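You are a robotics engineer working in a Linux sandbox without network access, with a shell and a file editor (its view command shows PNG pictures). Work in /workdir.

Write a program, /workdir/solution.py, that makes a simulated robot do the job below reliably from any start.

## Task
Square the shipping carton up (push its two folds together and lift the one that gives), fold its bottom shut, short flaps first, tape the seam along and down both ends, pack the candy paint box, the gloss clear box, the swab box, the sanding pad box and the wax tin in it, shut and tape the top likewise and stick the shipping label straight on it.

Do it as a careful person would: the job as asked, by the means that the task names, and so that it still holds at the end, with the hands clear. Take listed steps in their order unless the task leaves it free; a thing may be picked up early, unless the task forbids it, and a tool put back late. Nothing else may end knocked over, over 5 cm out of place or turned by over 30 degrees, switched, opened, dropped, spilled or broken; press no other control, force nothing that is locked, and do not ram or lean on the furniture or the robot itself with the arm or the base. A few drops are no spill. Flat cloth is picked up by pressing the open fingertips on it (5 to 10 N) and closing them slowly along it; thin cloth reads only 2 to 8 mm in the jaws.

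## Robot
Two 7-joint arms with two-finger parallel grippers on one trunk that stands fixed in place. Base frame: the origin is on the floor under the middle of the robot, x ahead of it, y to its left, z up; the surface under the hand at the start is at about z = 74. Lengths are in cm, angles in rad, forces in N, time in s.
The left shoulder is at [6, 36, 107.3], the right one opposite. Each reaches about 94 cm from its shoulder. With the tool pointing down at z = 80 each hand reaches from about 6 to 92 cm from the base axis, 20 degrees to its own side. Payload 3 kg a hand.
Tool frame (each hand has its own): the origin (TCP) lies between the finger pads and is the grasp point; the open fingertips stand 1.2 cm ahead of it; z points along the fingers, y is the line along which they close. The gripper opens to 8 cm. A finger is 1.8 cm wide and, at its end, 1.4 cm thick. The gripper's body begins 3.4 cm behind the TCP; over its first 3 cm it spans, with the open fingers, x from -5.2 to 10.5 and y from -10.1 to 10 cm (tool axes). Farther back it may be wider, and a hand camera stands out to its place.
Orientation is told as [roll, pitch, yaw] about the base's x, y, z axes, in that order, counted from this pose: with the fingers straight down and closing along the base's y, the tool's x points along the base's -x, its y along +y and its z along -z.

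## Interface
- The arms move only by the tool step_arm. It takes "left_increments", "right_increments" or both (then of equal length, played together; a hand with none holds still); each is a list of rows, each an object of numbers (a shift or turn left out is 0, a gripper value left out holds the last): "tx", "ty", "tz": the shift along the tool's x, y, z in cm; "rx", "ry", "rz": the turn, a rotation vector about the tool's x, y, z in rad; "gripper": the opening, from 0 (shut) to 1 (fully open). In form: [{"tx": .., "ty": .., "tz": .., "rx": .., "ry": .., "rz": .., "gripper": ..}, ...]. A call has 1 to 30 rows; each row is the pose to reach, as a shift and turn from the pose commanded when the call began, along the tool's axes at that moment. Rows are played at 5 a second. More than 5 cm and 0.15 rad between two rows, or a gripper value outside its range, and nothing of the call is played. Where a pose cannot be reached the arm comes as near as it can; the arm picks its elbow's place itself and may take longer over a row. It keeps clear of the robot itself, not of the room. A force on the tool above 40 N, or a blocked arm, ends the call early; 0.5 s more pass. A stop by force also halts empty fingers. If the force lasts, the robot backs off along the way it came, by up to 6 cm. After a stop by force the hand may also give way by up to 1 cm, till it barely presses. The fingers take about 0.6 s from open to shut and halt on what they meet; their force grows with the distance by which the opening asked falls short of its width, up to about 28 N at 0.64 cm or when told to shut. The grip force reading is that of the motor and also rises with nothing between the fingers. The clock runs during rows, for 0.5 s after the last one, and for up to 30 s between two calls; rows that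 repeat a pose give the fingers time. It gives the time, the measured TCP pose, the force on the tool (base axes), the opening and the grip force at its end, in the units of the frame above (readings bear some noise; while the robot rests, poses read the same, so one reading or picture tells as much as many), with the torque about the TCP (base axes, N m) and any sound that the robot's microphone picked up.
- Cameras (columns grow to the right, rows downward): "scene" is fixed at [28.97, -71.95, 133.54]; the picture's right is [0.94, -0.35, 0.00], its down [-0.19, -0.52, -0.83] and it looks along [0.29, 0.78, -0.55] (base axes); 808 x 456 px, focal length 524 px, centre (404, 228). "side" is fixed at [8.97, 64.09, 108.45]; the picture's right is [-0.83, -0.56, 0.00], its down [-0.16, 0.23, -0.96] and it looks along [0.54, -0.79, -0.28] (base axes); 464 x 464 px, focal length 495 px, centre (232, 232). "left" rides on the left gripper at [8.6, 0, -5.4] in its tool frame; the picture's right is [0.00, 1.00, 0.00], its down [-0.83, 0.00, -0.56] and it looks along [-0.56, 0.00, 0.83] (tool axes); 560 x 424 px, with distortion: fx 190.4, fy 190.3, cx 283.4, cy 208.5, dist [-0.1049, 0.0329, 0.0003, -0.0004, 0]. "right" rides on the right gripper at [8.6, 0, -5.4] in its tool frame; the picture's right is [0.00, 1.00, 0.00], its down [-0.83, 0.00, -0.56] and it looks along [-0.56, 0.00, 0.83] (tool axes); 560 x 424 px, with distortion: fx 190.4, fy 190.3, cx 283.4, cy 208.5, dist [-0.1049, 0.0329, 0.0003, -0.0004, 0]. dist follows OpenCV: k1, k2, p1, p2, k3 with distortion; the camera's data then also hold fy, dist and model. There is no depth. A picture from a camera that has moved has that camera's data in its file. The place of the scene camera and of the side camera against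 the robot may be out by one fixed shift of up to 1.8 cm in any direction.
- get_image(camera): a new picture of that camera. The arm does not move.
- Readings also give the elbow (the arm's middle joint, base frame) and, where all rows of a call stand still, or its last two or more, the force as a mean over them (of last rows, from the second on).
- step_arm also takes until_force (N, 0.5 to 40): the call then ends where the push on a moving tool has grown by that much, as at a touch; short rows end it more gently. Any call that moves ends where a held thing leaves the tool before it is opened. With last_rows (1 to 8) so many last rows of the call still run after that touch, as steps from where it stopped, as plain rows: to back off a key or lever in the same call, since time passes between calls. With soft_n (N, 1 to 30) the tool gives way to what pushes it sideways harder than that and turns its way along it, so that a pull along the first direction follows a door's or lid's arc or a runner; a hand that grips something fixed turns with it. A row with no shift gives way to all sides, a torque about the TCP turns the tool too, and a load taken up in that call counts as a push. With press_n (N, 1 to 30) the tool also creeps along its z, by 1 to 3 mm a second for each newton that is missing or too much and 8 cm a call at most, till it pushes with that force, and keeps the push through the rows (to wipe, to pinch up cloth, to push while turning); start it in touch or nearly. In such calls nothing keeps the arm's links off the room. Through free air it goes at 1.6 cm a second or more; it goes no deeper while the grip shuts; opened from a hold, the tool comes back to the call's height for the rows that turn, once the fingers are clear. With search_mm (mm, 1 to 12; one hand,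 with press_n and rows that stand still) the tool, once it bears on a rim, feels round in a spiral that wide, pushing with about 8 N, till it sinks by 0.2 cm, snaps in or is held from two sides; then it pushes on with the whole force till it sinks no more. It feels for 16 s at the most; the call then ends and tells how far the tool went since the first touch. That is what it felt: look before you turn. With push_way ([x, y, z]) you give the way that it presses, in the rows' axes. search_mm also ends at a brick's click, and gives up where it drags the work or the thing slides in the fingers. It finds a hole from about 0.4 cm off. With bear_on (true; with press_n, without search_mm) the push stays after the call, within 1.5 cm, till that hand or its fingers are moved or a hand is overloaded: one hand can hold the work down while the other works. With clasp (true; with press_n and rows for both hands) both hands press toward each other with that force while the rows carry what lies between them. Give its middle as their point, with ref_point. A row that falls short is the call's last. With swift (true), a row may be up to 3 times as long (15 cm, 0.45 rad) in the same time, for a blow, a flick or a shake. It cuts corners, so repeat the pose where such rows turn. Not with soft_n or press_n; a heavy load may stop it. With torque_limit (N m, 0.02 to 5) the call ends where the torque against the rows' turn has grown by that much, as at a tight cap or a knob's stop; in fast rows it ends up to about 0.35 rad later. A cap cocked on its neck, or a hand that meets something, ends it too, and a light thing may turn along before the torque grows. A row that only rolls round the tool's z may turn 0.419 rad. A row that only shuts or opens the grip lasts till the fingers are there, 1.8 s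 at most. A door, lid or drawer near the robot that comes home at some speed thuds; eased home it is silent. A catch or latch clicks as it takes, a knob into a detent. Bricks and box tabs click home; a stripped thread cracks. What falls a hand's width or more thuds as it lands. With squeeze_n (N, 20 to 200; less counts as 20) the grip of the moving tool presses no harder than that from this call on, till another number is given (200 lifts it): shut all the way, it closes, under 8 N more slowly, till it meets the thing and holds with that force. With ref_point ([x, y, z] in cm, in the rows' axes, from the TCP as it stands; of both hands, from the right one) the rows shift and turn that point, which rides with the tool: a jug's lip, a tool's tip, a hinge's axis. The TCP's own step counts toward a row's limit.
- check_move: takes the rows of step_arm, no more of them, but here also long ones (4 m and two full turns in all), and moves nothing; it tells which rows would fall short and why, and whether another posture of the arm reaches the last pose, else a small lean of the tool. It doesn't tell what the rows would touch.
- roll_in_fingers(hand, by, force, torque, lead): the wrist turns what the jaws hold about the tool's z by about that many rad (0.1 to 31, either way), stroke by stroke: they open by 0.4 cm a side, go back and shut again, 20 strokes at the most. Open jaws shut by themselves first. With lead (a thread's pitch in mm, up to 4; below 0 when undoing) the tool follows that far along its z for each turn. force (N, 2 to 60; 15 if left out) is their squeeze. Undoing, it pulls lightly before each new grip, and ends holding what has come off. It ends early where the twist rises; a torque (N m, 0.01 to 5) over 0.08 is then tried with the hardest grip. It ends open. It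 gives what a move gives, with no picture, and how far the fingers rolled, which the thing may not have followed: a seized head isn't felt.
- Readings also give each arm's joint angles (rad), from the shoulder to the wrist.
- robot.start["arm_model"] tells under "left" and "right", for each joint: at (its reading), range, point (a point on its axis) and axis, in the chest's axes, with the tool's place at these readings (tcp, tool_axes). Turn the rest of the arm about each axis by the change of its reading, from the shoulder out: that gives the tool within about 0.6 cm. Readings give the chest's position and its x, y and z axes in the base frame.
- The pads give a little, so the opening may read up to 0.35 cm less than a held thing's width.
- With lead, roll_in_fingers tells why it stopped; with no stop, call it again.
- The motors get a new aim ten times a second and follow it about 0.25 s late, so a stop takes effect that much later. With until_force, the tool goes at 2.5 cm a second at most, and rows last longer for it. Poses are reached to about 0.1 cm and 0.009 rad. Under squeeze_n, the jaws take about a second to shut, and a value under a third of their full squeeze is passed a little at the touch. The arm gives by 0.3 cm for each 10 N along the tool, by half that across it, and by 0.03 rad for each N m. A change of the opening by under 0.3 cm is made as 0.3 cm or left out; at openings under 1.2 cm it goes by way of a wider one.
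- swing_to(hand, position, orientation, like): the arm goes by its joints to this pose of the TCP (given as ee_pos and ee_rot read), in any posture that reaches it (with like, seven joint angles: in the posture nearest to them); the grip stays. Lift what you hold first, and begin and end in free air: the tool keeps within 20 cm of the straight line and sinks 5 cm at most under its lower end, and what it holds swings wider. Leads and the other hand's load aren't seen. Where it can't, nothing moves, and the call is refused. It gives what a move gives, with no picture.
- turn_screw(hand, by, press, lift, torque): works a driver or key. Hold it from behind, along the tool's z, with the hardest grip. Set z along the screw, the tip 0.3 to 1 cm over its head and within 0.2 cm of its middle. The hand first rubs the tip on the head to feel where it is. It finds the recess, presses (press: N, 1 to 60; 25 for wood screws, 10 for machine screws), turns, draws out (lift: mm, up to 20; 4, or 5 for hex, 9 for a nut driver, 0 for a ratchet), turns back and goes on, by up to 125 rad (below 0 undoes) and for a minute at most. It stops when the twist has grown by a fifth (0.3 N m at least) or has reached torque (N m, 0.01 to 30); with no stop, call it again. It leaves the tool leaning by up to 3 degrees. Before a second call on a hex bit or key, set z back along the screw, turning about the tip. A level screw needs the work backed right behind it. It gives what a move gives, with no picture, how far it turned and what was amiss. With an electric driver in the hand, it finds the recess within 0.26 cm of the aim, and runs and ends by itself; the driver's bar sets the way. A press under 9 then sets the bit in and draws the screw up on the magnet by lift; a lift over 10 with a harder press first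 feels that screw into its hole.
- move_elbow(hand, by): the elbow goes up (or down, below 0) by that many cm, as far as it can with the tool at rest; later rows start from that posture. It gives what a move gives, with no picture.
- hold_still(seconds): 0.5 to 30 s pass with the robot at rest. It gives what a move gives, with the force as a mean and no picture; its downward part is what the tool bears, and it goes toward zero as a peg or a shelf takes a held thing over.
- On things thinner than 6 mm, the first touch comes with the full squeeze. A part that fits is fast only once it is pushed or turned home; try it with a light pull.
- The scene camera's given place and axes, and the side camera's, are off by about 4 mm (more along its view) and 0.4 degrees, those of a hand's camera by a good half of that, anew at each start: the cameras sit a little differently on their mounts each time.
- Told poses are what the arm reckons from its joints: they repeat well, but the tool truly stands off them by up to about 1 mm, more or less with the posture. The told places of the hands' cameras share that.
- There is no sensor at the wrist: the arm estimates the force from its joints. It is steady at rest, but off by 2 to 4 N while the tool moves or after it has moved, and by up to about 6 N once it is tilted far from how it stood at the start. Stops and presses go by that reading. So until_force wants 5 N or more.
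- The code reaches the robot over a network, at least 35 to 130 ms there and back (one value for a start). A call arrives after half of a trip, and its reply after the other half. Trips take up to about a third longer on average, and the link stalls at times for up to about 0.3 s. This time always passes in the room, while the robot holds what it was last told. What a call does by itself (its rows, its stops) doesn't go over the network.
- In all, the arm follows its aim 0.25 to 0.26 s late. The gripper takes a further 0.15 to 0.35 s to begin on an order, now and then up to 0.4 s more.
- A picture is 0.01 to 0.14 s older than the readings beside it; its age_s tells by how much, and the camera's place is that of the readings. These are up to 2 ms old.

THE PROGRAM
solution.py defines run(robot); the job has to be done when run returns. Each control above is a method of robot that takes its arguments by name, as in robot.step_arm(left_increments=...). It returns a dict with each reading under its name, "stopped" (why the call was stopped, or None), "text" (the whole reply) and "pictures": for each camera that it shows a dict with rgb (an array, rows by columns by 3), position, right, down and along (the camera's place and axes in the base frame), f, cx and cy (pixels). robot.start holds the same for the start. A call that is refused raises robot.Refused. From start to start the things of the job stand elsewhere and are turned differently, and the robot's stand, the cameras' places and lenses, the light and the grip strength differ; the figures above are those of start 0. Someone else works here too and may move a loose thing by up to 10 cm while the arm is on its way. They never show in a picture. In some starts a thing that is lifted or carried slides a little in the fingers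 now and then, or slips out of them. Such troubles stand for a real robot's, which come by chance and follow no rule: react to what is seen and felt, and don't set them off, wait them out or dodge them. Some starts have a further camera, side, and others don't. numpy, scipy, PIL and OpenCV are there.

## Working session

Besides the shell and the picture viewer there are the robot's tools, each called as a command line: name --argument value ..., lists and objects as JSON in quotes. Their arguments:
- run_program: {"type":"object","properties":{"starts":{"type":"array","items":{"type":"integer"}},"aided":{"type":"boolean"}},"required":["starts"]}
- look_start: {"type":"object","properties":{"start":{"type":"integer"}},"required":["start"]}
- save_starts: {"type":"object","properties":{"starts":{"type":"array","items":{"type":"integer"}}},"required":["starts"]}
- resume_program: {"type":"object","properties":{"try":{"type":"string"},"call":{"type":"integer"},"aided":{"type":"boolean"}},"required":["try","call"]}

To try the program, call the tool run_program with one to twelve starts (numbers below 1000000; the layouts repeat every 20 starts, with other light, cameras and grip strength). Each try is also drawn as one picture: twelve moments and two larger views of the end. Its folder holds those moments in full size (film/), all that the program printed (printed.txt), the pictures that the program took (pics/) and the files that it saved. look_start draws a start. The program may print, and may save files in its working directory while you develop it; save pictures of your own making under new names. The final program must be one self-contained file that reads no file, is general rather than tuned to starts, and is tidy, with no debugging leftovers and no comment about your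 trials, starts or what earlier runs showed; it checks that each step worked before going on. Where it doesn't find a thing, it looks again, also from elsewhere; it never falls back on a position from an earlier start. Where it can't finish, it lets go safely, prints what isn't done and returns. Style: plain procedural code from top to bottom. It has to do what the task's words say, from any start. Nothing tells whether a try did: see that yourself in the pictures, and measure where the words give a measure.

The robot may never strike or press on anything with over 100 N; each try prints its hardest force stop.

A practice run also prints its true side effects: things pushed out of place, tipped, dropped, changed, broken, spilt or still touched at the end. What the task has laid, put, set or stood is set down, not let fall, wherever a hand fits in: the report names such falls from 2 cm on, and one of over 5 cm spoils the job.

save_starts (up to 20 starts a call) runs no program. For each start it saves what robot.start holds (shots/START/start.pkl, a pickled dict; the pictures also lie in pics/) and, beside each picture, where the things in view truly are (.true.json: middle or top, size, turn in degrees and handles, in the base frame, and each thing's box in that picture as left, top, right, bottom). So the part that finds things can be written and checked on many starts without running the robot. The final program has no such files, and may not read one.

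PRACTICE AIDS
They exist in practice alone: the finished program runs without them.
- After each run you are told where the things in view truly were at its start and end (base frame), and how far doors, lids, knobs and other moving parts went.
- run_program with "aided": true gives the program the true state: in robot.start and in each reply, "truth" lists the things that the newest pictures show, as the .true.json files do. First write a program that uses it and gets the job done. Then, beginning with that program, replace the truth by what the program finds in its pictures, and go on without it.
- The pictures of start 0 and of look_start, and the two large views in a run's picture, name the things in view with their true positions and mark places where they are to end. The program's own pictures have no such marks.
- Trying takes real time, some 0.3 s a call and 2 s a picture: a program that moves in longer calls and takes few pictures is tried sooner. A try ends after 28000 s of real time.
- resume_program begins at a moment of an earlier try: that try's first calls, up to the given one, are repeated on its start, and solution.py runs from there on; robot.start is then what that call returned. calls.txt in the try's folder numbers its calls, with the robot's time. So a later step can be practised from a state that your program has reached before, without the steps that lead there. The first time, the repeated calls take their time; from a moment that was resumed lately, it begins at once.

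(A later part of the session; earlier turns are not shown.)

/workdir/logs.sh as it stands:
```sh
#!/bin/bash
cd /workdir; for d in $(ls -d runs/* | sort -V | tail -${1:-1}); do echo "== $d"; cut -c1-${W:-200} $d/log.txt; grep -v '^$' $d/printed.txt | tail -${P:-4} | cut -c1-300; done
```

```bash
cd /workdir; cat fin/a_head.py fin/b_move.py fin/c_stub.py
```

```text
"""Set up a shipping carton, pack it, tape it shut and label it, with two arms.

Lengths are in cm and angles in degrees. A pose is (position, axes), the axes being the columns of a matrix.
A carton's frame has the columns across (away from the robot), along (the seam, to the left) and up.
"""
from types import SimpleNamespace

import cv2
import numpy as np
from scipy.spatial.transform import Rotation

X, Y, Z = np.eye(3)
HANDS = ('left', 'right')
TABLE = 74.0
TIP = 1.2                    # fingertips ahead of the TCP
FINGER = 0.9                 # half the width of a finger

LONG, SHORT, WALL, FLAP, CARD = 24.0, 17.0, 10.1, 8.6, 0.35
HINGE_LONG, HINGE_SHORT = 12.15, 8.65    # from the carton's middle to the middle planes of its walls
TOP_INVERTED, TOP_UPRIGHT = 92.9, 84.5   # the shut flaps, with the carton on its open flaps and on its bottom

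# The tape gun, from the middle of its handle: forward, towards the roll, and along the roll's axis.
GUN_GRIP, GUN_ROLLER = np.array([5.0, 0.0, 1.1]), np.array([23.4, -3.45, 0.0])

# The goods in the order of packing. place: along, across, height above the carton's floor, and the hand's tilt.
BOARD, FLOOR = 74.8, 74.7
GOODS = [SimpleNamespace(name=name, colour=colour, size=size, place=place) for name, colour, size, place in (
    ('candy paint box', 'red', (10.4, 4.0, 3.8), (3.9, 0.0, 0.0, 18)),
    ('gloss clear box', 'blue', (10.4, 4.0, 3.8), (-2.7, 0.0, 0.0, -10)),
    ('swab box', 'green', (8.0, 4.5, 2.2), (0.4, 4.0, 3.8, 0)),
    ('sanding pad box', 'yellow', (7.4, 5.2, 3.0), (0.4, -3.9, 3.8, 0)),
    ('wax tin', 'dark', (5.2, 5.2, 2.6), (0.4, 2.65, 6.0, 0)))]

# Where there is room for both hands: for the flat carton, and for folding, packing and taping.
FLAT_SPOT = np.array([44.5, -15.0, TABLE])
STATION, STATION_YAW = np.array([51.0, -10.0, TABLE]), 10.0

# Arm postures (joint angles) from which the moves that follow stay within the joints' ranges.
POSTURES = {
    'left down': [0.09, 0.06, 0.03, 2.21, 0.0, 0.87, 0.12],
    'right down': [0.2, -0.02, 0.13, 2.07, 0.0, 1.1, 0.32],
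    'left clasp': [0.49, 0.2, 0.08, 2.32, 1.76, 0.88, 0.68],
    'right clasp': [0.03, 0.06, -0.39, 2.44, 1.05, 1.45, 0.59],
    'left at front flap': [0.38, -0.5, 0.6, 2.7, -0.1, 0.7, -0.35],
    'right at back flap': [-0.3, 0.74, 0.75, 1.2, -0.4, 1.72, -1.35],
    'left on flaps': [0.47, -0.03, 0.2, 2.18, 0.38, 0.7, -0.89],
    'left over gun': [0.06, 0.61, 0.59, 1.63, 0.0, 1.32, -2.35],
    'right at gun': [-2.08, 0.62, 1.4, 2.68, -2.1, 0.15, -1.92],
    'right taping high': [-1.9, 1.0, 1.4, 2.45, -1.9, -0.1, 1.3],
    'right taping low': [-1.74, 1.31, 1.18, 2.37, -2.36, -0.05, 1.56],
    'right at label': [-0.56, 0.08, 0.71, 2.51, -2.75, 0.4, 1.25],
    'right labelling': [-1.37, 1.3, 1.51, 2.53, -0.7, 0.7, -2.64],
}

state = SimpleNamespace()


class Trouble(Exception):
    """A step that did not work."""


# ---------------------------------------------------------------- geometry

def sin(degrees):
    return np.sin(np.radians(degrees))


def cos(degrees):
    return np.cos(np.radians(degrees))


def unit(vector):
    return np.asarray(vector, float) / np.linalg.norm(vector)


def rot(axis, degrees):
    return Rotation.from_rotvec(unit(axis) * np.radians(degrees)).as_matrix()


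def axes(z, x):
    """Tool axes with the fingers along z and the camera towards x."""
    z = unit(z)
    x = unit(x - z * (x @ z))
    return np.column_stack([x, np.cross(z, x), z])


DOWN = axes(-Z, -X)


def at_height(point, z):
    return np.array([point[0], point[1], z])


def shifted(pose, by):
    return pose[0] + by, pose[1]


def tip_at(point, turn, edge=0):
    """The pose that puts the fingertips (edge: -1 or 1 for their edges along the tool's x) at a point."""
    return point - turn @ [edge * FINGER, 0, TIP], turn


def between(start, end, share):
    twist = Rotation.from_matrix(start[1].T @ end[1]).as_rotvec()
    return start[0] + (end[0] - start[0]) * share, start[1] @ Rotation.from_rotvec(twist * share).as_matrix()


def apart(one, other):
    """The distance (cm) and the turn (rad) between two poses."""
    return np.linalg.norm(other[0] - one[0]), Rotation.from_matrix(one[1].T @ other[1]).magnitude()


# ---------------------------------------------------------------- moving the arms

def measured(hand):
    turn = Rotation.from_euler('xyz', state.last[hand + '_ee_rot']).as_matrix()
    return np.array(state.last[hand + '_ee_pos']), turn @ DOWN


def force(hand):
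    return np.array(state.last[hand + '_wrist_force'])


def opening(hand):
    return state.last[hand + '_gripper_width']


def take_reply(reply):
    state.last = reply
    state.heard += ' '.join(line for line in reply['text'].split('\n') if line.startswith('heard'))


def rows_through(waypoints, step, turn):
    """Fill a list of {hand: pose} with poses in between, so that no row is longer than step and turn."""
    rows, now = [], dict(state.aim)
    for goal in waypoints:
        gaps = [apart(now[hand], pose) for hand, pose in goal.items()]
        count = max(1, int(np.ceil(max(max(far / step, twist / turn) for far, twist in gaps) - 1e-6)))
        rows += [{hand: between(now[hand], pose, k / count) for hand, pose in goal.items()}
                 for k in range(1, count + 1)]
        now.update(goal)
    return rows


def follow(waypoints, grip=None, step=4.0, turn=0.14, may_stop=False, **options):
    """Move one hand or both through waypoints, with the fingers opened to grip (cm). True if they got there."""
    rows = rows_through(waypoints, step, turn)
    for first in range(0, len(rows), 30):
        part, increments = rows[first:first + 30], {}
        for hand in part[0]:
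            origin, frame = state.aim[hand]
            increments[hand + '_increments'] = []
            for row in part:
                values = [*frame.T @ (row[hand][0] - origin), *Rotation.from_matrix(frame.T @ row[hand][1]).as_rotvec()]
                increment = dict(zip(('tx', 'ty', 'tz', 'rx', 'ry', 'rz'), map(float, values)))
                if grip is not None:
                    increment['gripper'] = float(min(1.0, grip / 8))
                increments[hand + '_increments'].append(increment)
        take_reply(state.robot.step_arm(**increments, **options))
        state.aim.update(part[-1])
        stop = state.last['stopped']
        if stop or 'out of reach' in state.last['text']:
            LOG('!!', stop, [line[:230] for line in state.last['text'].split('\n') if 'out of reach' in line])
            state.aim.update({hand: measured(hand) for hand in part[0]})
            if not stop and all(np.less(apart(state.aim[hand], pose), (1.5, 0.1)).all() for hand, pose in part[-1].items()):
                continue
            if may_stop:
                return False
            raise Trouble('a move ended early: ' + (stop or 'out of reach'))
    return True


def move(hand, pose, **options):
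    return follow([{hand: pose}], **options)


def shift(hand, by, **options):
    return move(hand, shifted(state.aim[hand], by), **options)


def shift_both(left, right, **options):
    return follow([{'left': shifted(state.aim['left'], left), 'right': shifted(state.aim['right'], right)}], **options)


def move_exactly(hand, pose, **options):
    """Move through free air, then take out what earlier touches have left between aim and pose."""
    move(hand, pose, **options)
    state.aim[hand] = measured(hand)
    move(hand, pose)


def set_grip(hand, width):
    follow([{hand: state.aim[hand]}] * 7, grip=width, may_stop=True)


def wait(seconds):
    take_reply(state.robot.hold_still(seconds=seconds))


def arm_pose(hand, joints):
    """The tool's pose at these joint angles, and its Jacobian (shifts in units of 30 cm)."""
    model = state.arms[hand]
    turn, offset, points, hinges = np.eye(3), np.zeros(3), [], []
    for point, axis, angle in zip(np.array(model['point']), np.array(model['axis']), joints - model['at']):
        points.append(turn @ point + offset)
        hinges.append(turn @ axis)
        joint = rot(axis, np.degrees(angle))
        offset, turn = offset + turn @ (point - joint @ point), turn @ joint
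    tcp = turn @ model['tcp'] + offset
    jacobian = np.vstack([np.cross(hinges, tcp - np.array(points)).T / 30, np.transpose(hinges)])
    tool = Rotation.from_matrix(turn @ np.transpose(model['tool_axes'])).as_matrix()
    return (tcp + state.last['chest position'], tool), jacobian


def joints_for(hand, joints, position, turn=None):
    """Joint angles near the given ones that bring the tool to a position and, if given, to these axes."""
    low, high = np.transpose(state.arms[hand]['range'])
    joints = np.array(joints, float)
    for _ in range(40):
        (tcp, tool), jacobian = arm_pose(hand, joints)
        error = (position - tcp) / 30
        if turn is not None:
            error = np.r_[error, Rotation.from_matrix(turn @ tool.T).as_rotvec()]
        jacobian = jacobian[:len(error)]
        change = jacobian.T @ np.linalg.solve(jacobian @ jacobian.T + 2e-3 * np.eye(len(error)), error)
        largest = np.abs(change).max()
        joints = np.clip(joints + change * min(1, 0.3 / (largest + 1e-9)), low + 0.08, high - 0.08)
        if largest < 1e-3:
            break
    return joints


def swing(hand, pose, joints):
    orientation = Rotation.from_matrix(pose[1] @ DOWN.T).as_euler('xyz')
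    take_reply(state.robot.swing_to(hand=hand, position=pose[0].tolist(), orientation=orientation.tolist(),
                                    like=joints.tolist()))
    state.aim[hand] = measured(hand)
    if state.last['stopped']:
        raise Trouble('a swing ended early: ' + state.last['stopped'])


def travel(hand, pose, posture, rise=0.0, roll=0.0):
    """Go by the joints to a pose in a named posture (its last joint turned on by roll), on an arc rise high."""
    start, origin = np.array(state.last[hand + '_joint angles']), measured(hand)[0]
    end = joints_for(hand, np.array(POSTURES[f'{hand} {posture}']) + np.radians(roll) * np.eye(7)[6], *pose)
    hops = max(1, int(np.ceil(np.abs(end - start).max() / 0.8)))
    for share in np.arange(1, hops) / hops:
        place = origin + (pose[0] - origin) * share + Z * rise * sin(180 * share)
        joints = joints_for(hand, start + (end - start) * share, place)
        try:
            swing(hand, arm_pose(hand, joints)[0], joints)
        except state.robot.Refused:
            LOG('!! hop refused', hand, posture)
            continue
    swing(hand, pose, end)


def park(hand, rise=4.0):
    """Bring a hand to its own side, fingers down, clear of the work."""
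    travel(hand, (np.array([48.0, 36.0 if hand == 'left' else -44.0, 106.0]), DOWN), 'down', rise)


# ---------------------------------------------------------------- looking (stub)
CAMERA = 8.6     # the hand camera's place along the tool's x

def view_pose(target, side, back, height):
    """Fingers down, with the camera back from the target towards side."""
    return at_height(target + side * (back - CAMERA), height), axes(-Z, side)

def picture(hand, tag=''):
    import pickle
    pic = SHOT(hand)
    state.count = getattr(state, 'count', 0) + 1
    pickle.dump(dict(pic=pic, truth=state.truth, tool=measured(hand), tag=tag, hand=hand), open(f'v{state.count:03d}_{tag}_{hand}.pkl', 'wb'))
    return pic

def find_flat():
    picture('right', 'flat')
    return TRUE_FLAT()

def views_of(middle, yaw, height, tag, posture=False):
    frame = rot(Z, yaw)
    poses = {hand: view_pose(middle, frame @ unit([-0.6, side, 0]), 22, height) for hand, side in zip(HANDS, (1, -1))}
    if posture:
        for hand, side in zip(HANDS, (1, -1)):
            travel(hand, poses[hand], 'down', roll=-50, rise=3)
    follow([poses], grip=8)
    return [picture(hand, tag) for hand in HANDS]

def find_carton(middle, yaw, height, tag, posture=False):
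    views_of(middle, yaw, height, tag, posture)
    SHOT()
    LOG(tag, WALLS(), FLAPS(), QQ('left'), QQ('right'))
    return TRUE_CARTON()


def find_gun():
    picture('right', 'gun'); g = TR()['red tape gun']
    return np.array(g['handles'][0]), rot(Z, g['yaw'])

def measure_gun():
    picture('right', 'heldgun'); g = TR()['red tape gun']; p, R = measured('right')
    h = R.T @ (np.array(g['handles'][0]) - p); d = R.T @ (np.array(g['centre']) - p) - h
    u = unit([d[0], 0, d[2]]); v = -Y; h[1] = 0
    state.gun = h, np.column_stack([u, v, np.cross(u, v)])
    LOG('gun', np.degrees(np.arctan2(u[2], u[0])), -state.gun[1].T @ h, d @ v, opening('right'))

def find_good(good):
    picture('left', 'good'); t = TR().get(good.name)
    if not t: SHOT(); t = TR()[good.name]
    return at_height(t['centre'], BOARD + good.size[2]), -80 if 'tin' in good.name else (t['yaw'] + 90) % 180 - 90

def find_label():
    picture('right', 'label'); t = TR()['shipping label']; e = rot(Z, t['yaw'] + 90) @ X
    return np.array(t['centre']) - e * 5.7, e
```

```bash
cd /workdir; cat fin/d_square.py fin/e_flaps.py fin/f_tape.py
```

```text
# ---------------------------------------------------------------- carrying the carton between both hands

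def clasp_poses(middle, frame, half):
    """Both hands' fingertips half from middle along the frame's y, cameras towards its z."""
    frame = frame @ rot(Y, -10)
    return {hand: tip_at(middle + frame @ [0, side * half, FINGER], frame @ axes([0, -side * cos(15), -sin(15)], Z), 1)
            for hand, side in zip(HANDS, (1, -1))}


def pinch(way):
    """How hard the hands push towards each other."""
    return (force('left') - force('right')) @ way / 2


def clasp(middle, frame):
    """Close both hands on the carton's short walls. Gives their half distance."""
    follow([clasp_poses(middle, frame, 14.5)], grip=3.6)
    follow([clasp_poses(middle, frame, 13.0)], step=1.0)
    idle, half = pinch(frame[:, 1]), 12.15
    while half > 11.3:
        follow([clasp_poses(middle, frame, half)], step=0.5)
        LOG('clasp', half, pinch(frame[:, 1]) - idle)
        if pinch(frame[:, 1]) - idle > 8:
            return half
        half -= 0.1
    raise Trouble('the carton was not between the hands')


def carry(start, goal, height):
    """Clasp the carton at start, roll it at a height and set it down at goal (both poses of the clasp)."""
    half = clasp(*start)
    raised = [(at_height(middle, height), frame) for middle, frame in (start, goal)]
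    follow([clasp_poses(*raised[0], half)], step=2)
    follow([clasp_poses(*between(*raised, share), half) for share in np.linspace(0, 1, 17)[1:]])
    LOG('rolled', QQ('left'), QQ('right'), FF())
    follow([clasp_poses(goal[0] + Z, goal[1], half)], step=2)
    follow([clasp_poses(*goal, half)], step=0.4)
    LOG('down', FF())
    follow([clasp_poses(*goal, 14.5)], step=1)


# ---------------------------------------------------------------- squaring the carton up

def slide_flat(middle, yaw):
    """Press the fingertips of both hands on the flat carton and slide it to where its folds can be reached."""
    def hands(share, above=0.0):
        place, frame = middle + (FLAT_SPOT - middle) * share, rot(Z, yaw * (1 - share))
        return {hand: tip_at(place + frame @ [-2.0, along, height[hand] + above], frame @ axes(-Z, Y))
                for hand, along in (('left', 14.0), ('right', -10.0))}

    height = {hand: 1.3 for hand in HANDS}
    follow([hands(0, 12)], grip=4.4)
    follow([hands(0, 1)], step=2.5)
    idle = {hand: force(hand)[2] for hand in HANDS}
    for _ in range(8):
        follow([hands(0)], step=0.4)
        light = [hand for hand in HANDS if force(hand)[2] - idle[hand] < 5]
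        if not light:
            break
        height.update({hand: height[hand] - 0.13 for hand in light})
    LOG('slide', height, FF())
    follow([hands(share) for share in np.linspace(0, 1, 6)[1:]], step=0.7, turn=0.04)
    shift_both(Z * 8, Z * 8)


def tube(corner, angle, lean):
    """The lying carton, opened by angle and leaning on its lower right corner: its left fold, the way up its
    short walls and the way out of the right one."""
    up = Z * sin(angle - lean) - Y * cos(angle - lean)
    return corner + LONG * (Y * cos(lean) + Z * sin(lean)), up, np.cross(X, up)


def leaning(tilt):
    """Fingers that close along x and point down, the wrist leaning to the left by tilt."""
    return rot(X, -tilt) @ axes(-Z, Y)


def prise_open(middle):
    """Push the folds together, lift the right one, and crease the walls so far that they stay half open."""
    first = middle + [0, (SHORT - LONG) / 2, CARD]
    last = first - Y * 10

    def hands(angle, squeeze, corner):
        tilt = np.interp(angle, [38, 100], [0, 42])
        rise = max(2.2 * sin(tilt), 11.4 * sin(tilt) - 4.6 * cos(tilt) + 0.8)    # keeps the camera off the table
        fold, up, out = tube(corner, angle, np.degrees(np.arcsin(rise / LONG)))
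        heel = max(0.0, 1 - angle / 25)                                          # keeps the hand off the tape roll
        left = fold + Y * (CARD * sin(angle) * (1 - tilt / 42) - squeeze) - Z * 0.15
        right = corner + up * SHORT + out * CARD + Y * squeeze - Z * (0.4 - 0.3 * heel)
        return {'left': tip_at(left, leaning(tilt), -1), 'right': tip_at(right, rot(Y, -5.5 * heel) @ leaning(0), 1)}

    follow([{hand: shifted(pose, Z * 8) for hand, pose in hands(2, -1.0, first).items()}], grip=4.4)
    follow([hands(2, -1.0, first)], step=1.5)
    idle, squeeze = pinch(Y), 0.1
    while True:
        follow([hands(2, squeeze, first)], step=0.3)
        push = pinch(Y) - idle
        if push > 26:
            break
        squeeze += min(0.3, (29 - push) * 0.02)
        if squeeze > 1.6:
            raise Trouble('the folds were not between the hands')
    LOG('pinch', push, squeeze, WALLS())
    for angles in (np.linspace(2, 10, 9), np.linspace(10, 60, 22), np.linspace(60, 100, 13)):
        follow([hands(angle, np.interp(angle, [6, 20, 40], [squeeze, 0.3, 0.1]),
                      first + (last - first) * np.interp(angle, [22, 60], [0, 1])) for angle in angles[1:]])
        LOG('open', angles[-1], WALLS())
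    wait(3)
    follow([hands(angle, 0.1, last) for angle in np.linspace(100, 50, 15)[1:]])
    LOG('back', WALLS())
    shift('left', Y + Z * 0.3, step=1)
    shift('left', Z * 5, step=2)
    LOG('free', WALLS())
    return last


def overfold(corner, start, seconds):
    """Take the half open carton by its short walls and hold it far past square, so that it springs back to square."""
    def hands(angle, squeeze=0.1, slid=0.0):
        share = min(1.0, (angle - 50) / 40)
        fold, up, out = tube(corner + Y * slid, angle, max(0.0, angle - 90))
        left = fold + up * (6.4 + share) - out * (CARD - squeeze)
        right = corner + up * SHORT + out * CARD + Y * (squeeze + slid) - Z * (0.4 + share)
        return {'left': tip_at(left, leaning(10 + 42 * share), -1),
                'right': tip_at(right, leaning(-np.interp(angle, [90, 135], [0, 42])), 1)}

    follow([{'left': shifted(hands(start)['left'], Y + Z), 'right': hands(start)['right']}], step=2)
    follow([hands(start)], step=0.5)
    follow([hands(angle) for angle in np.arange(start, 90, 2.5)])
    follow([hands(angle, 0.2, np.interp(angle, [105, 134], [0, 4])) for angle in np.linspace(90, 134, 23)])
    LOG('over', WALLS())
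    wait(seconds)
    follow([hands(angle, 0.2, 4) for angle in np.linspace(134, 98, 16)[1:]])
    LOG('98', WALLS())
    shift_both(Y * 1.5 + Z * 0.3, -Y * 8, step=0.5)
    shift_both(Z * 16, Z * 12)
    LOG('rest', WALLS())


def reach_for_clasp(middle, frame):
    """Bring both hands beside the carton, above where they will clasp it."""
    above = at_height(middle, 104)
    for hand, pose in clasp_poses(above, rot(Z, yaw_of(frame)), 21).items():
        travel(hand, pose, 'clasp', rise=3)
    follow([clasp_poses(above - Z * 7, frame, 17)], grip=3.6)
    LOG('reach', QQ('left'), QQ('right'))


def yaw_of(frame):
    return np.degrees(np.arctan2(-frame[0, 1], frame[1, 1]))


def stand_up(middle, yaw):
    """Roll the lying carton on to its top flaps at the station."""
    frame = rot(Z, yaw)
    grasp = at_height(middle, TABLE + CARD + SHORT / 2) - frame[:, 0] * 0.85
    reach_for_clasp(grasp, frame)
    goal = rot(Z, STATION_YAW) @ rot(Y, 90)
    carry((grasp, frame), (at_height(STATION, 88.5), goal), 96)
    follow([clasp_poses(at_height(STATION, 96), goal, 18)])
    follow([clasp_poses(at_height(STATION, 104), rot(Z, STATION_YAW), 21)])


def turn_over(middle, yaw):
    """Roll the carton twice, from its open flaps on to its bottom."""
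    grasp, frame = at_height(middle, 88.5), rot(Z, yaw) @ rot(Y, 90)
    reach_for_clasp(grasp, frame)
    lying = np.array([44.0, -11.0, TABLE + CARD + SHORT / 2])
    carry((grasp, frame), (lying, np.eye(3)), 95)
    grasp = lying + [88.5 - TOP_INVERTED + 8.3, 0, 5.05]
    follow([clasp_poses(grasp + Z * 3, frame, 14.5) for frame in (np.eye(3), rot(Y, 90))])
    frame = rot(Z, STATION_YAW)
    carry((grasp, rot(Y, 90)), (STATION + frame @ [-5.05, 0, 8.3], frame), 96)
    follow([clasp_poses(at_height(STATION, 102), frame, 20)])


# ---------------------------------------------------------------- folding the flaps

def folding(hinge, inward, camera, angle, clear=0.0):
    """The pose of a wide open hand whose one finger pushes a flap, folded inward by angle."""
    along, back = inward * sin(angle) + Z * cos(angle), Z * sin(angle) - inward * cos(angle)
    fingers, sideways = inward * sin(20) - Z * cos(20), inward * cos(20) + Z * sin(20)
    tip = hinge + along * 4.2 + back * (CARD / 2 + 0.7 * abs(sideways @ back) + clear)
    return tip - sideways * 4.7 - fingers * TIP, axes(fingers, camera)


def raised(poses, by):
    return {hand: shifted(pose, Z * by) for hand, pose in poses.items()}


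def fold_short_flaps(middle, yaw, as_far_as):
    """Fold both short flaps far into the carton and hold them there, so that they stay level."""
    across, along, _ = rot(Z, yaw).T

    def hands(angle, clear=0.0):
        return {hand: folding(middle + along * side * HINGE_LONG - Z * 0.55, -along * side, -across, angle, clear)
                for hand, side in zip(HANDS, (1, -1))}

    follow([raised(hands(0, 2), 12)], grip=8)
    follow([hands(0, 2)], step=2)
    follow([hands(angle) for angle in np.linspace(0, as_far_as, 26)])
    LOG('short', FF(), QQ('left'), QQ('right'))
    wait(8)
    follow([hands(angle) for angle in np.linspace(as_far_as, 55, 10)[1:]])
    follow([raised(hands(55), 14)])


def fold_long_flaps(middle, yaw):
    """Fold both long flaps down and hold them there, so that they stay half shut."""
    across, along, _ = rot(Z, yaw).T

    def hands(angle, clear=0.0, aside=0.0):
        return {hand: shifted(folding(middle - across * side * HINGE_SHORT - Z * 0.2, across * side, along * side,
                                      angle, clear), along * side * aside) for hand, side in zip(HANDS, (1, -1))}

    for hand, posture in zip(HANDS, ('at front flap', 'at back flap')):
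        travel(hand, raised(hands(0, 2, 20), 12)[hand], posture)
    follow([raised(hands(0, 2, 18), 2)], grip=8)
    follow([hands(0, 2)], step=2.5)
    follow([hands(angle) for angle in np.linspace(0, 90, 19)])
    LOG('long', FF(), QQ('left'), QQ('right'))
    wait(8)
    follow([hands(angle) for angle in np.linspace(90, 25, 8)[1:]])
    follow([raised(hands(25, 0, 18), 2), raised(hands(25, 0, 22), 12)])


# ---------------------------------------------------------------- taping

def holding_gun(origin, frame):
    """The right hand's pose that puts the gun at this pose."""
    offset, inner = state.gun
    turn = frame @ inner.T
    return origin - turn @ offset, turn


def rolling(point, along, lean):
    """The right hand's pose with the gun's roller at a point and its handle trailing by lean."""
    forward, to_roll = along * sin(lean) - Z * cos(lean), -along * cos(lean) - Z * sin(lean)
    frame = np.column_stack([forward, to_roll, np.cross(forward, to_roll)])
    return holding_gun(point - frame @ GUN_ROLLER, frame)


def take_gun():
    """Pick the tape gun up by the front of its handle. Gives the pose in which it lay."""
    grip = axes([sin(35), 0, -cos(35)], X)
    state.gun = -grip.T @ GUN_GRIP, grip.T
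    park('left')
    travel('right', (np.array([46.5, -48.0, 94.0]), grip), 'at gun', rise=8)
    rest = find_gun()
    move('right', shifted(holding_gun(*rest), Z * 8), grip=4.4)
    rest = find_gun()
    move('right', holding_gun(*rest), step=1.5)
    set_grip('right', 0)
    shift('right', Z * 12, step=1)
    measure_gun()
    return rest


def put_gun_back(rest):
    travel('right', shifted(holding_gun(*rest), Z * 14), 'at gun', rise=8)
    measure_gun()
    move('right', shifted(holding_gun(*rest), -Z * 0.1), step=0.8, may_stop=True)
    set_grip('right', 4.4)
    shift('right', Z * 12, step=2)
    park('right', 8)


def tape_seam(middle, yaw):
    """Hold the flaps shut and run the tape up the right wall, along the seam and down the left wall."""
    across, along, _ = rot(Z, yaw).T
    high = middle[2] > (TOP_INVERTED + TOP_UPRIGHT) / 2
    midway = 12 if high else 0

    def gun(way, height, lean):
        return rolling(middle + along * way + Z * height, along, lean)

    def hop(*place):
        move_exactly('right', gun(*place), step=1, turn=0.1)

    def roll_on(start, end, towards, newtons, settle=8):
        state.aim['right'] = gun(*start)
        count = int(max(np.hypot(*np.subtract(end, start)[:2]) / 0.7, abs(end[2] - start[2]) / 3.5)) + 1
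        places = [start] * settle + list(np.linspace(start, end, count + 1)[1:])
        follow([{'right': gun(*place)} for place in places], press_n=newtons,
               push_way=(state.aim['right'][1].T @ towards).tolist())
        LOG(end, WHERE(middle, yaw), state.heard, FF(), SLIP(), FLAPS()); state.heard = ''

    travel('right', gun(-19, 3, 45), 'taping high' if high else 'taping low', rise=8)
    measure_gun()
    holding = axes(-Z * cos(23) - along * sin(23), along)
    travel('left', tip_at(middle + along * 9.5 + Z * 14, holding), 'on flaps')
    move('left', tip_at(middle + along * 9.5 + Z * 7, holding), grip=5.6)
    move('left', tip_at(middle + along * 9.5 - Z * 0.3, holding), step=1)
    move('right', gun(-15, -3, 45))
    hop(-13.9, -3, 45)
    roll_on((-13.9, -3, 45), (-13.9, -0.4, 45), along, 5)
    for place in (-14.6, 0, 45), (-13.4, 1.8, 30), (-11.4, 1.6, 17):
        hop(*place)
    roll_on((-11.4, 1.6, 17), (-3, 1.6, midway), -Z, 6)
    shift('left', Z * 1.5, step=0.5)
    shift('left', along * 3 + Z * 8)
    move('left', (np.array([62.0, 42.0, 112.0]), holding))
    roll_on((-3, 1.6, midway), (11.3, 1.6, -45), -Z, 6, 1)
    for place in (11.5, 2.6, -45), (14, 1.6, -60), (14, -0.5, -72):
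        hop(*place)
    holding, spot = axes(-Z - across / 2, across), middle + along * 9 + across * 6
    travel('left', tip_at(spot + across * 10 + along * 6 + Z * 8, holding), 'over gun')
    move('left', tip_at(spot + Z * 2, holding), grip=0)
    move('left', tip_at(spot - Z * 0.5, holding), step=0.5)
    roll_on((14, -0.5, -72), (14, -5.5, -72), -along, 5)
    hop(14.6, -5.5, -72)
    hop(14.4, -5.5, -36)
    roll_on((14.4, -5.5, -36), (14.4, -5.55, -36), -along, 5)
    hop(15, -5.5, -40)
    shift('left', Z * 3)
    shift('left', across * 10 + along * 6 + Z * 6)
    park('left')
    follow([{'right': gun(*place)} for place in ((16, 6, -40), (-3, 7, 5), (-19, 7, 40))])
```

```bash
cd /workdir; cat fin/g_pack.py fin/h_label.py fin/dev.py; cat vis.py; cat tmp/ld.py
```

```text
# ---------------------------------------------------------------- packing

def pack(good, middle, yaw):
    """Take one of the goods from above and set it down at its place in the carton."""
    across, along, _ = rot(Z, yaw).T
    length, width, height = good.size
    way, over, base, tilt = good.place
    side = 1 if over >= 0 else -1
    off_centre, depth = side * 2.65 - over, 0.4 if height > 3.5 else 0.7

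    def taking(top, turn, above=0.0):
        forward = rot(Z, turn) @ X
        return top + forward * off_centre + Z * (above - depth), axes(-Z, -side * forward)

    def setting(share, above):
        lean = rot(across, tilt * share)
        foot = middle + along * way * share + across * over + Z * (base + above + width / 2 * abs(sin(tilt * share)))
        return foot + lean @ (across * off_centre + Z * (height - depth)), lean @ axes(-Z, -side * across)

    top, turn = find_good(good)
    travel('left', taking(top, turn, 20), 'down', roll=turn + 90 * (side - 1))
    move('left', taking(top, turn, 6), grip=width + 2.4)
    top, turn = find_good(good)
    move('left', taking(top, turn), step=1.5)
    set_grip('left', 0)
    LOG(good.name, opening('left'))
    shift('left', Z * 3, step=1.5)
    move('left', (at_height(state.aim['left'][0], 99), state.aim['left'][1]))
    over_carton = at_height(setting(0, 0)[0], 99), setting(0, 0)[1]
    move('left', over_carton)
    picture('left', 'held')
    move('left', setting(0, 7.5 - base / 2), step=2)
    ok = follow([{'left': setting(1, above)} for above in (4.2 - base / 2, 0.5, 0.05)], step=0.8, until_force=8, may_stop=True)
    f = FF()
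    set_grip('left', width + 0.5)
    shift('left', -state.aim['left'][1][:, 2] * 2.5, step=1)
    move('left', setting(0, 7.5 - base / 2), step=2)
    move('left', over_carton)
    picture('left', 'packed')
    g = TR().get(good.name, {}); d = np.array(g.get('centre', middle)) - middle
    LOG(ok, f, '->', np.array([d @ along, d @ across, d[2]]), g.get('yaw'), g.get('tilt'), WALLS())


# ---------------------------------------------------------------- the label

def pinching(forward, pitch):
    """Fingers that point forward and down by pitch, one above the other."""
    return axes(forward * cos(pitch) - Z * sin(pitch), np.cross(forward, Z))


def take_label():
    """Pinch the label's free end and peel it off the feeder."""
    edge, forward = find_label()
    turn = pinching(forward, 36)
    travel('right', (edge - forward * 8 + Z * 10, turn), 'at label', rise=5)
    move('right', (edge - forward * 3 + Z * 0.6, turn), grip=4.4, step=2)
    picture('right', 'nearlabel')
    move('right', (edge + forward * 0.9 + Z * 0.6, turn), step=0.8)
    move('right', (edge + forward + Z * 1.1, turn), grip=1.6, step=0.2)
    set_grip('right', 0)
    follow([{'right': shifted(state.aim['right'], -forward * back + Z * up)} for back, up in ((4, 4), (6, 14))], step=0.6)
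    picture('right', 'heldlabel')


def stick_label(middle, yaw):
    """Lay the label down beside the seam, free end first, and press it on."""
    across, along, _ = rot(Z, yaw).T
    end = middle + along * 3.3 - across * 4.3

    def laying(slope, above=0.0):
        return end + 10.4 * (Z * sin(slope) - along * cos(slope)) + Z * above, pinching(along, 40)

    travel('right', laying(50, 5), 'labelling')
    picture('right', 'laylabel')
    follow([{'right': laying(50, 0.8)}] + [{'right': laying(slope)} for slope in np.linspace(46, 12.5, 8)], step=0.5)
    SHOT(); LOG('laid', LAB(middle, yaw))
    pressing = axes(-Z * cos(23) - along * sin(23), along)
    travel('left', tip_at(end + along * 2 + Z * 10, pressing), 'on flaps')
    move('left', tip_at(end - along * 2 + Z * 1.5, pressing), grip=2.8)
    move('left', tip_at(end - along * 2 + Z * 0.1, pressing), step=0.4)
    set_grip('right', 0.8)
    shift('right', -along * 3 + Z * 0.6, step=0.3)
    shift('right', -along * 12 + Z * 10)
    SHOT(); LOG('free', LAB(middle, yaw))
    for way in (1.2, 4.2, 7.2, 10.2):
        shift('left', Z * 1.5)
        move('left', tip_at(end - along * way + Z * 1.2, pressing))
        move('left', tip_at(end - along * way + Z * 0.05, pressing), step=0.4)
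        LOG('dab', FF())
    shift('left', Z * 3)
    shift('left', Z * 12 + along * 20)
    SHOT(); LOG('end', LAB(middle, yaw))


import builtins
def LOG(*a):
    with open('log.txt','a') as f: builtins.print(*[np.round(x,2).tolist() if isinstance(x,(np.ndarray,float)) else x for x in a],file=f)
def TR(): return {t['name']:t for t in (state.last.get('truth') if state.last is not state.shot_at else state.truth) or []}
def SHOT(cam='scene'):
    r=state.robot.get_image(camera=cam); state.truth=r.get('truth'); state.shot_at=state.last; return r['pictures'][cam]
def QQ(h): return np.round(state.last[h+'_joint angles'],2).tolist()
def FF(): return f"L{state.last['left_wrist_force']} R{state.last['right_wrist_force']}"
def WALLS():
    T=TR(); c=T.get('shipping carton',{})
    w=[t['now'] if 'back' not in n else round(180-t['now'],1) for n,t in T.items() if n.endswith('wall')]
    return f"th {w[:1]} c {c.get('centre')} yaw {c.get('yaw')} tilt {c.get('tilt')} {FF()}"
def FLAPS():
    return ' '.join(f"{n[16:].replace(' flap','').replace('bottom','B').replace('top','T').replace('front','f').replace('back','b').replace('left','l').replace('right','r').replace(' ','')}={t['now']}" for n,t in sorted(TR().items()) if 'flap' in n)
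def INIT(robot):
    state.robot,state.last,state.heard,state.shot_at,state.truth=robot,robot.start,'',None,None
    state.arms=robot.start.get('arm_model',ARM0); state.aim={h:measured(h) for h in HANDS}
def TRUE_FLAT():
    c=TR()['shipping carton']; return at_height(np.array(c['centre'])+rot(Z,c['yaw'])@X*8.5,TABLE),c['yaw']+90
def TRUE_CARTON():
    T=TR(); W={n.split()[2]:np.array(t['centre']) for n,t in T.items() if n.endswith('wall')}; c=T.get('shipping carton')
    if 'left' in W and 'right' in W:
        d=W['left']-W['right']; d*=np.sign(d[1]); return at_height((W['left']+W['right'])/2,TABLE),np.degrees(np.arctan2(-d[0],d[1]))
    if c and 'back' in W: return at_height((W['back']+c['centre'])/2,TABLE),(c['yaw']+180)%180-90
    return None,None
def run(robot):
    import traceback
    try: main(robot)
    except Exception as e:
        LOG('EXC',' < '.join(f'{f.name}:{f.line[:60]}' for f in traceback.extract_tb(e.__traceback__)[::-1][:4]),repr(e))
        LOG(' | '.join(l for l in state.last['text'].split('\n') if not l.startswith(('time_s','chest','left_ft','right_ft','left_grip','right_grip','left_elb','right_elb'))))
def WHERE(middle,yaw):
    p,R=measured('right'); return rot(Z,yaw).T@(p+R@(state.gun[0]+state.gun[1]@GUN_ROLLER)-middle)
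def SLIP():
    g=TR().get('red tape gun')
    if not g: return '?'
    p,R=measured('right'); return np.round(state.gun[1].T@(R.T@(np.array(g['centre'])-p)-state.gun[0])-[9.38,1.69,0],1)
def LAB(middle,yaw):
    t=TR().get('shipping label')
    return t and f"{np.round(rot(Z,yaw).T@(np.array(t['centre'])-middle),1).tolist()} yaw {t['yaw']} tilt {t['tilt']} z {t['foot_top_z']} {FF()}"
import numpy as np, cv2, pickle, json, glob
from PIL import Image, ImageDraw
from mont import mont
def loadpic(png):
    p=json.load(open(png[:-4]+'.json')); p={k:(np.array(v,float) if isinstance(v,list) else v) for k,v in p.items()}
    p['rgb']=np.array(Image.open(png).convert('RGB')); return p
def project(pic,P):
    d=np.asarray(P,float)-pic['position']; z=d@pic['along']; zz=np.where(z>1e-3,z,np.nan)
    x=d@pic['right']/zz; y=d@pic['down']/zz
    if 'dist' in pic:
        k1,k2,p1,p2,k3=pic['dist']; r=x*x+y*y; g=1+k1*r+k2*r*r+k3*r**3
        x,y=x*g+2*p1*x*y+p2*(r+2*x*x), y*g+p1*(r+2*y*y)+2*p2*x*y
    return np.stack([pic['cx']+pic['f']*x,pic['cy']+pic.get('fy',pic['f'])*y],-1)
def rays(pic,uv):
    uv=np.asarray(uv,float); xd=(uv[...,0]-pic['cx'])/pic['f']; yd=(uv[...,1]-pic['cy'])/pic.get('fy',pic['f']); x,y=xd,yd
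    if 'dist' in pic:
        k1,k2,p1,p2,k3=pic['dist']
        for _ in range(25):
            r=x*x+y*y; g=1+k1*r+k2*r*r+k3*r**3
            x,y=(xd-2*p1*x*y-p2*(r+2*x*x))/g,(yd-p1*(r+2*y*y)-2*p2*x*y)/g
    return x[...,None]*pic['right']+y[...,None]*pic['down']+pic['along']
def onz(pic,uv,z):
    r=rays(pic,uv); return pic['position']+r*((z-pic['position'][2])/r[...,2])[...,None]
def ortho(pic,o,u,v,ur,vr,res=10,grid=0):
    a=np.arange(ur[0],ur[1],1/res); b=np.arange(vr[0],vr[1],1/res)
    P=np.array(o,float)+a[None,:,None]*np.array(u,float)+b[:,None,None]*np.array(v,float)
    m=np.nan_to_num(project(pic,P),nan=-9).astype(np.float32)
    im=cv2.remap(pic['rgb'],m[...,0],m[...,1],cv2.INTER_CUBIC)
    if grid:
        ov=im.copy()
        for g in np.arange(np.ceil(ur[0]/grid)*grid,ur[1],grid):
            x=int(round((g-ur[0])*res)); cv2.line(ov,(x,0),(x,im.shape[0]),(0,0,255),1); cv2.putText(im,f'{g:g}',(x+1,im.shape[0]-4),0,.35,(255,255,0),1)
        for g in np.arange(np.ceil(vr[0]/grid)*grid,vr[1],grid):
            y=int(round((g-vr[0])*res)); cv2.line(ov,(0,y),(im.shape[1],y),(0,0,255),1); cv2.putText(im,f'{g:g}',(2,y-1),0,.35,(255,255,0),1)
        im=cv2.addWeighted(im,.75,ov,.25,0)
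    return im
def tri(obs):
    A=np.zeros((3,3)); b=np.zeros(3); L=[]
    for pic,uv in obs:
        r=rays(pic,np.array(uv,float)); r/=np.linalg.norm(r); M=np.eye(3)-np.outer(r,r); A+=M; b+=M@pic['position']; L.append((M,pic['position']))
    p=np.linalg.solve(A,b); return p,[round(float(np.linalg.norm(M@(p-c))),2) for M,c in L]
# load fin parts as a module for offline use
import glob,sys,types,pickle,numpy as np
sys.path.insert(0,'/workdir'); sys.path.insert(0,'/workdir/tmp')
src=''.join(open(f).read() for f in sorted(glob.glob('/workdir/fin/[a-y]_*.py')))
exec(compile(src,'fin','exec'))
import kin
np.set_printoptions(precision=2,suppress=True,linewidth=200)
def dls(h,p,R,q,it=8):
    m=kin.M[h]; lo,hi=m['rng'].T; q=np.array(q,float)
    for k in range(it):
        a,B,P,A=kin.fk(h,q); e=np.r_[(p-a)/100,Rotation.from_matrix(R@B.T).as_rotvec()]
        if k and np.linalg.norm(e)<1e-4: break
        J=np.vstack([np.cross(A,a-P).T/100,A.T]); d=J.T@np.linalg.inv(J@J.T+1e-6*np.eye(6))@e
        q=np.clip(q+d*min(1,.3/np.abs(d).max()),lo,hi)
    return q,np.linalg.norm(e)
def LOG(*a): print(*a)
```

resume_program --try "050_start4" --call 294 --aided true

```text
start 4: the program ran to its end; ended at 555 s after 45 calls; force stops 1, the hardest at 42 N; side effects: pk carton back top is still touched; pk carton front top is still touched; pk swabs does not stay where it was left; picture: runs/051_start4/film.png
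truly, at the start (base frame, cm): shipping carton middle [45.7, -8.4, 74.2], turned -78.0 degrees; candy paint box middle [41.4, 27.1, 76.7], turned -14.0 degrees; shipping carton inside top [41.3, -9.3, 82.8], turned -78.0 degrees; gloss clear box middle [56.9, 23.3, 76.7], turned -14.0 degrees; swab box middle [37.6, 17.8, 75.9], turned -14.0 degrees; sanding pad box middle [48.5, 15.1, 76.3], turned -14.0 degrees; wax tin middle [58.6, 12.6, 76.1], turned -104.0 degrees; shipping label middle [69.7, -26.8, 81.5], turned -96.0 degrees; shipping carton back wall middle [49.1, -25.0, 75.2], turned to 178.0 degrees (shut 90.0, open 0.0); shipping carton back top flap middle [58.3, -23.1, 75.2], turned to 0.0 degrees (shut 90.0, open 0.0); shipping carton right wall middle [49.8, -28.5, 74.5], turned to 2.0 degrees (shut 90.0, open 0.0); shipping carton back bottom flap middle [39.9, -26.9, 75.2], turned to 0.0 degrees (shut 90.0, open 0.0); shipping carton right bottom flap middle [41.0, -30.3, 74.5], turned to -0.0 degrees (shut 90.0, open 0.0); red tape gun middle [48.9, -44.9, 76.9], turned 6.0 degrees; label feeder middle [72.3, -27.1, 77.7], turned -96.0 degrees; goods board middle [48.8, 19.6, 74.4], turned -104.0 degrees
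truly, at the end (base frame, cm): shipping carton middle [59.5, -8.4, 79.6], turned -79.0 degrees; swab box middle [54.9, -9.6, 79.7], turned 11.0 degrees; sanding pad box middle [47.0, -10.8, 80.0], turned 11.0 degrees; wax tin middle [53.5, -9.5, 82.1], turned -13.0 degrees; shipping label middle [69.7, -26.8, 81.5], turned -96.0 degrees; shipping carton front top flap middle [58.7, -8.6, 88.9], turned to 7.6 degrees (shut 90.0, open 0.0); shipping carton back top flap middle [42.8, -11.6, 88.6], turned to 7.6 degrees (shut 90.0, open 0.0); shipping carton back wall middle [42.4, -11.7, 79.2], turned to 90.1 degrees (shut 90.0, open 0.0); shipping carton left top flap middle [49.3, -2.1, 85.4], turned to 71.8 degrees (shut 90.0, open 0.0); shipping carton right top flap middle [52.3, -18.0, 85.4], turned to 71.8 degrees (shut 90.0, open 0.0); shipping carton front bottom flap middle [55.3, -9.2, 74.4], turned to 90.0 degrees (shut 90.0, open 0.0); shipping carton back bottom flap middle [46.7, -10.8, 74.3], turned to 90.0 degrees (shut 90.0, open 0.0); shipping carton left wall middle [48.6, 1.9, 79.4], turned to 89.9 degrees (shut 90.0, open 0.0); shipping carton right wall middle [53.2, -22.0, 79.4], turned to 89.9 degrees (shut 90.0, open 0.0); shipping carton right bottom flap middle [52.5, -17.8, 74.7], turned to 89.8 degrees (shut 90.0, open 0.0); carton leaflet middle [82.0, 5.6, 87.3], turned -78.0 degrees
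truly, parts that move: shipping carton back wall turns from 90 (shut) to 0 (open) degrees: 178 at the start, 90.1 to 178 on the way, 90.1 at the end; shipping carton back top flap turns from 90 (shut) to 0 (open) degrees: 0 at the start, 0 to 7.6 on the way, 7.6 at the end; shipping carton right wall turns from 90 (shut) to 0 (open) degrees: 2 at the start, 2 to 89.9 on the way, 89.9 at the end; shipping carton back bottom flap turns from 90 (shut) to 0 (open) degrees: 0 at the start, 0 to 90.3 on the way, 90 at the end; shipping carton right bottom flap turns from 90 (shut) to 0 (open) degrees: -0 at the start, -0 to 90 on the way, 89.8 at the end; shipping carton right top flap turns from 90 (shut) to 0 (open) degrees: -0 at the start, -0 to 120 on the way, 71.8 at the end; shipping carton front bottom flap turns from 90 (shut) to 0 (open) degrees: 90.2 at the start, 90 to 90.2 on the way, 90 at the end; shipping carton front top flap turns from 90 (shut) to 0 (open) degrees: 0.3 at the start, 0.3 to 7.6 on the way, 7.6 at the end
```

```bash
cd /workdir; W=300 ./logs.sh 1
```

```text
== runs/051_start4
wax tin 5.03
True L[-1.6, -1.2, 0.8] R[0.4, 0.5, 1.2] -> [0.43, 2.72, 7.2] -14.0 1 th [89.6] c [59.6, -8.0, 79.2] yaw -80.0 tilt 90 L[1.2, -1.1, 0.0] R[0.3, 0.8, 0.6]
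Topen th [89.6] c [59.6, -8.0, 79.2] yaw -80.0 tilt 90 L[0.1, -2.2, -0.6] R[-0.6, -0.6, -0.4] bT=0.5 fT=1.1 lB=89.9 lT=0.0 rB=89.9 rT=-0.0 [0.41, -0.12, 0.36, 2.19, 0.05, 1.07, -0.11] [0.23, -0.38, 0.09, 2.46, 0.04, 1.06, -0.91]
short L[1.7, -1.1, 7.6] R[-0.5, 0.3, 4.6] [0.36, 0.41, 0.32, 2.35, 0.74, 0.17, 0.1] [0.15, 0.34, 0.09, 2.37, 0.71, 0.52, -0.58]
Tshort th [89.6] c [59.7, -7.9, 79.2] yaw -80.0 tilt 90 L[0.8, -0.4, 0.8] R[0.0, 0.3, 0.2] bB=90.0 bT=0.5 fT=1.1 lB=89.8 lT=71.7 rB=89.8 rT=71.7 [0.49, -0.12, 0.28, 2.2, 0.03, 1.06, -0.1] [0.23, -0.38, 0.09, 2.46, 0.04, 1.06, -0.91]
!! stopped in row 9 (right hand): the force on the tool passed its limit at 42 N (the readings are from after the stop); the commanded pose is now the measured one []
EXC follow:raise Trouble('a move ended early: ' + (stop or 'out of reac < fold_long_flaps:follow([hands(angle) for angle in np.linspace(0, 90, 19)]) < close:fold_long_flaps(at_height(middle, top), yaw) < main:middle, yaw = close(TOP_UPRIGHT, 125) Trouble('a move ended early: stopped in row 9 (right 
left_ee_pos: [37.39, -12.48, 88.0] | left_ee_rot: [0.356, 0.0, -1.407] | left_wrist_force: [-11.0, -1.9, -0.6] | left_joint angles: [0.237, 0.51, 0.845, 2.129, -1.065, 0.824, 0.403] | right_ee_pos: [64.13, -7.59, 88.41] | right_ee_rot: [0.335, -0.005, 1.744] | right_wrist_force: [12.2, 3.1, -2.7] | 
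```

View /workdir/runs/051_start4/film.png

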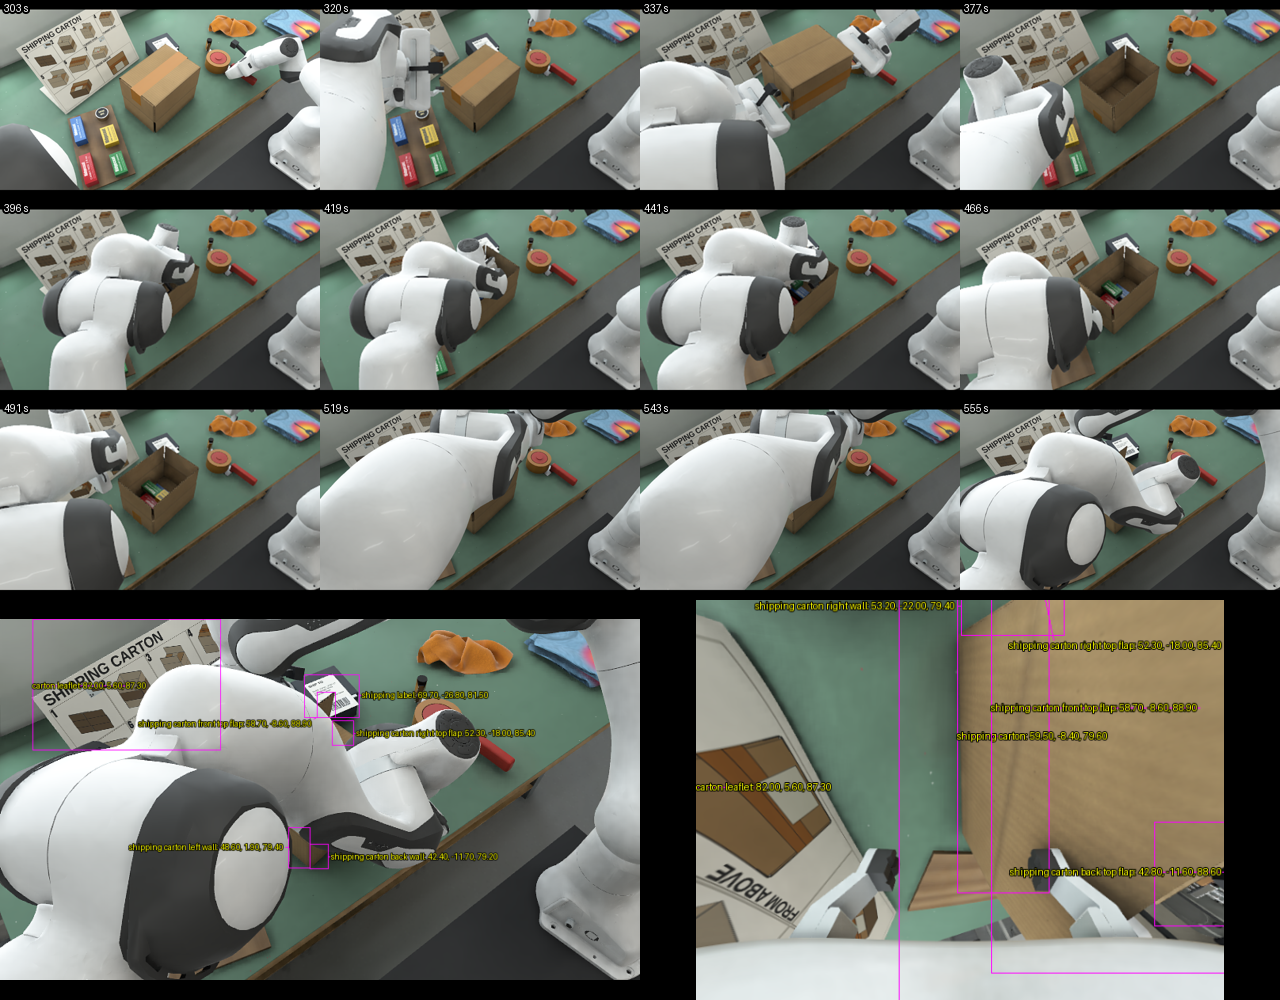

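```bash
cd /workdir; ls runs/051_start4 runs/051_start4/pics; tail -8 runs/051_start4/calls.txt | cut -c1-250; ls parts; grep -n "def top\|def close\|def long\|def short" parts/*.py
```

```text
runs/051_start4:
calls.txt
film
film.png
log.txt
pics
printed.txt
solution.py
v001_good_left.pkl
v002_good_left.pkl
v003_held_left.pkl
v004_packed_left.pkl
v005_Topen_left.pkl
v006_Topen_right.pkl
v007_Tshort_left.pkl
v008_Tshort_right.pkl

runs/051_start4/pics:
342_left.json
342_left.png
347_left.json
347_left.png
352_left.json
352_left.png
358_left.json
358_left.png
365_left.json
365_left.png
371_left.json
371_left.png
372_right.json
372_right.png
373_scene.json
373_scene.png
381_left.json
381_left.png
382_right.json
382_right.png
383_scene.json
383_scene.png
332 543.4 s get_image
333 543.5 s get_image
334 545.3 s swing_to
335 547.0 s swing_to
336 548.8 s swing_to
337 550.1 s step_arm
338 552.3 s step_arm
339 554.7 s step_arm
am.py
arm.py
base0.py
h2.py
h3.py
sq.py
t1.py
t10.py
t2.py
t3.py
t4.py
t5.py
t6.py
t6head.txt
t7.py
t8.py
t9.py
parts/h2.py:29:def short_fold(C,l,b,zh,top,wait):
parts/h2.py:33:def long_fold(C,l,b,zh):
```

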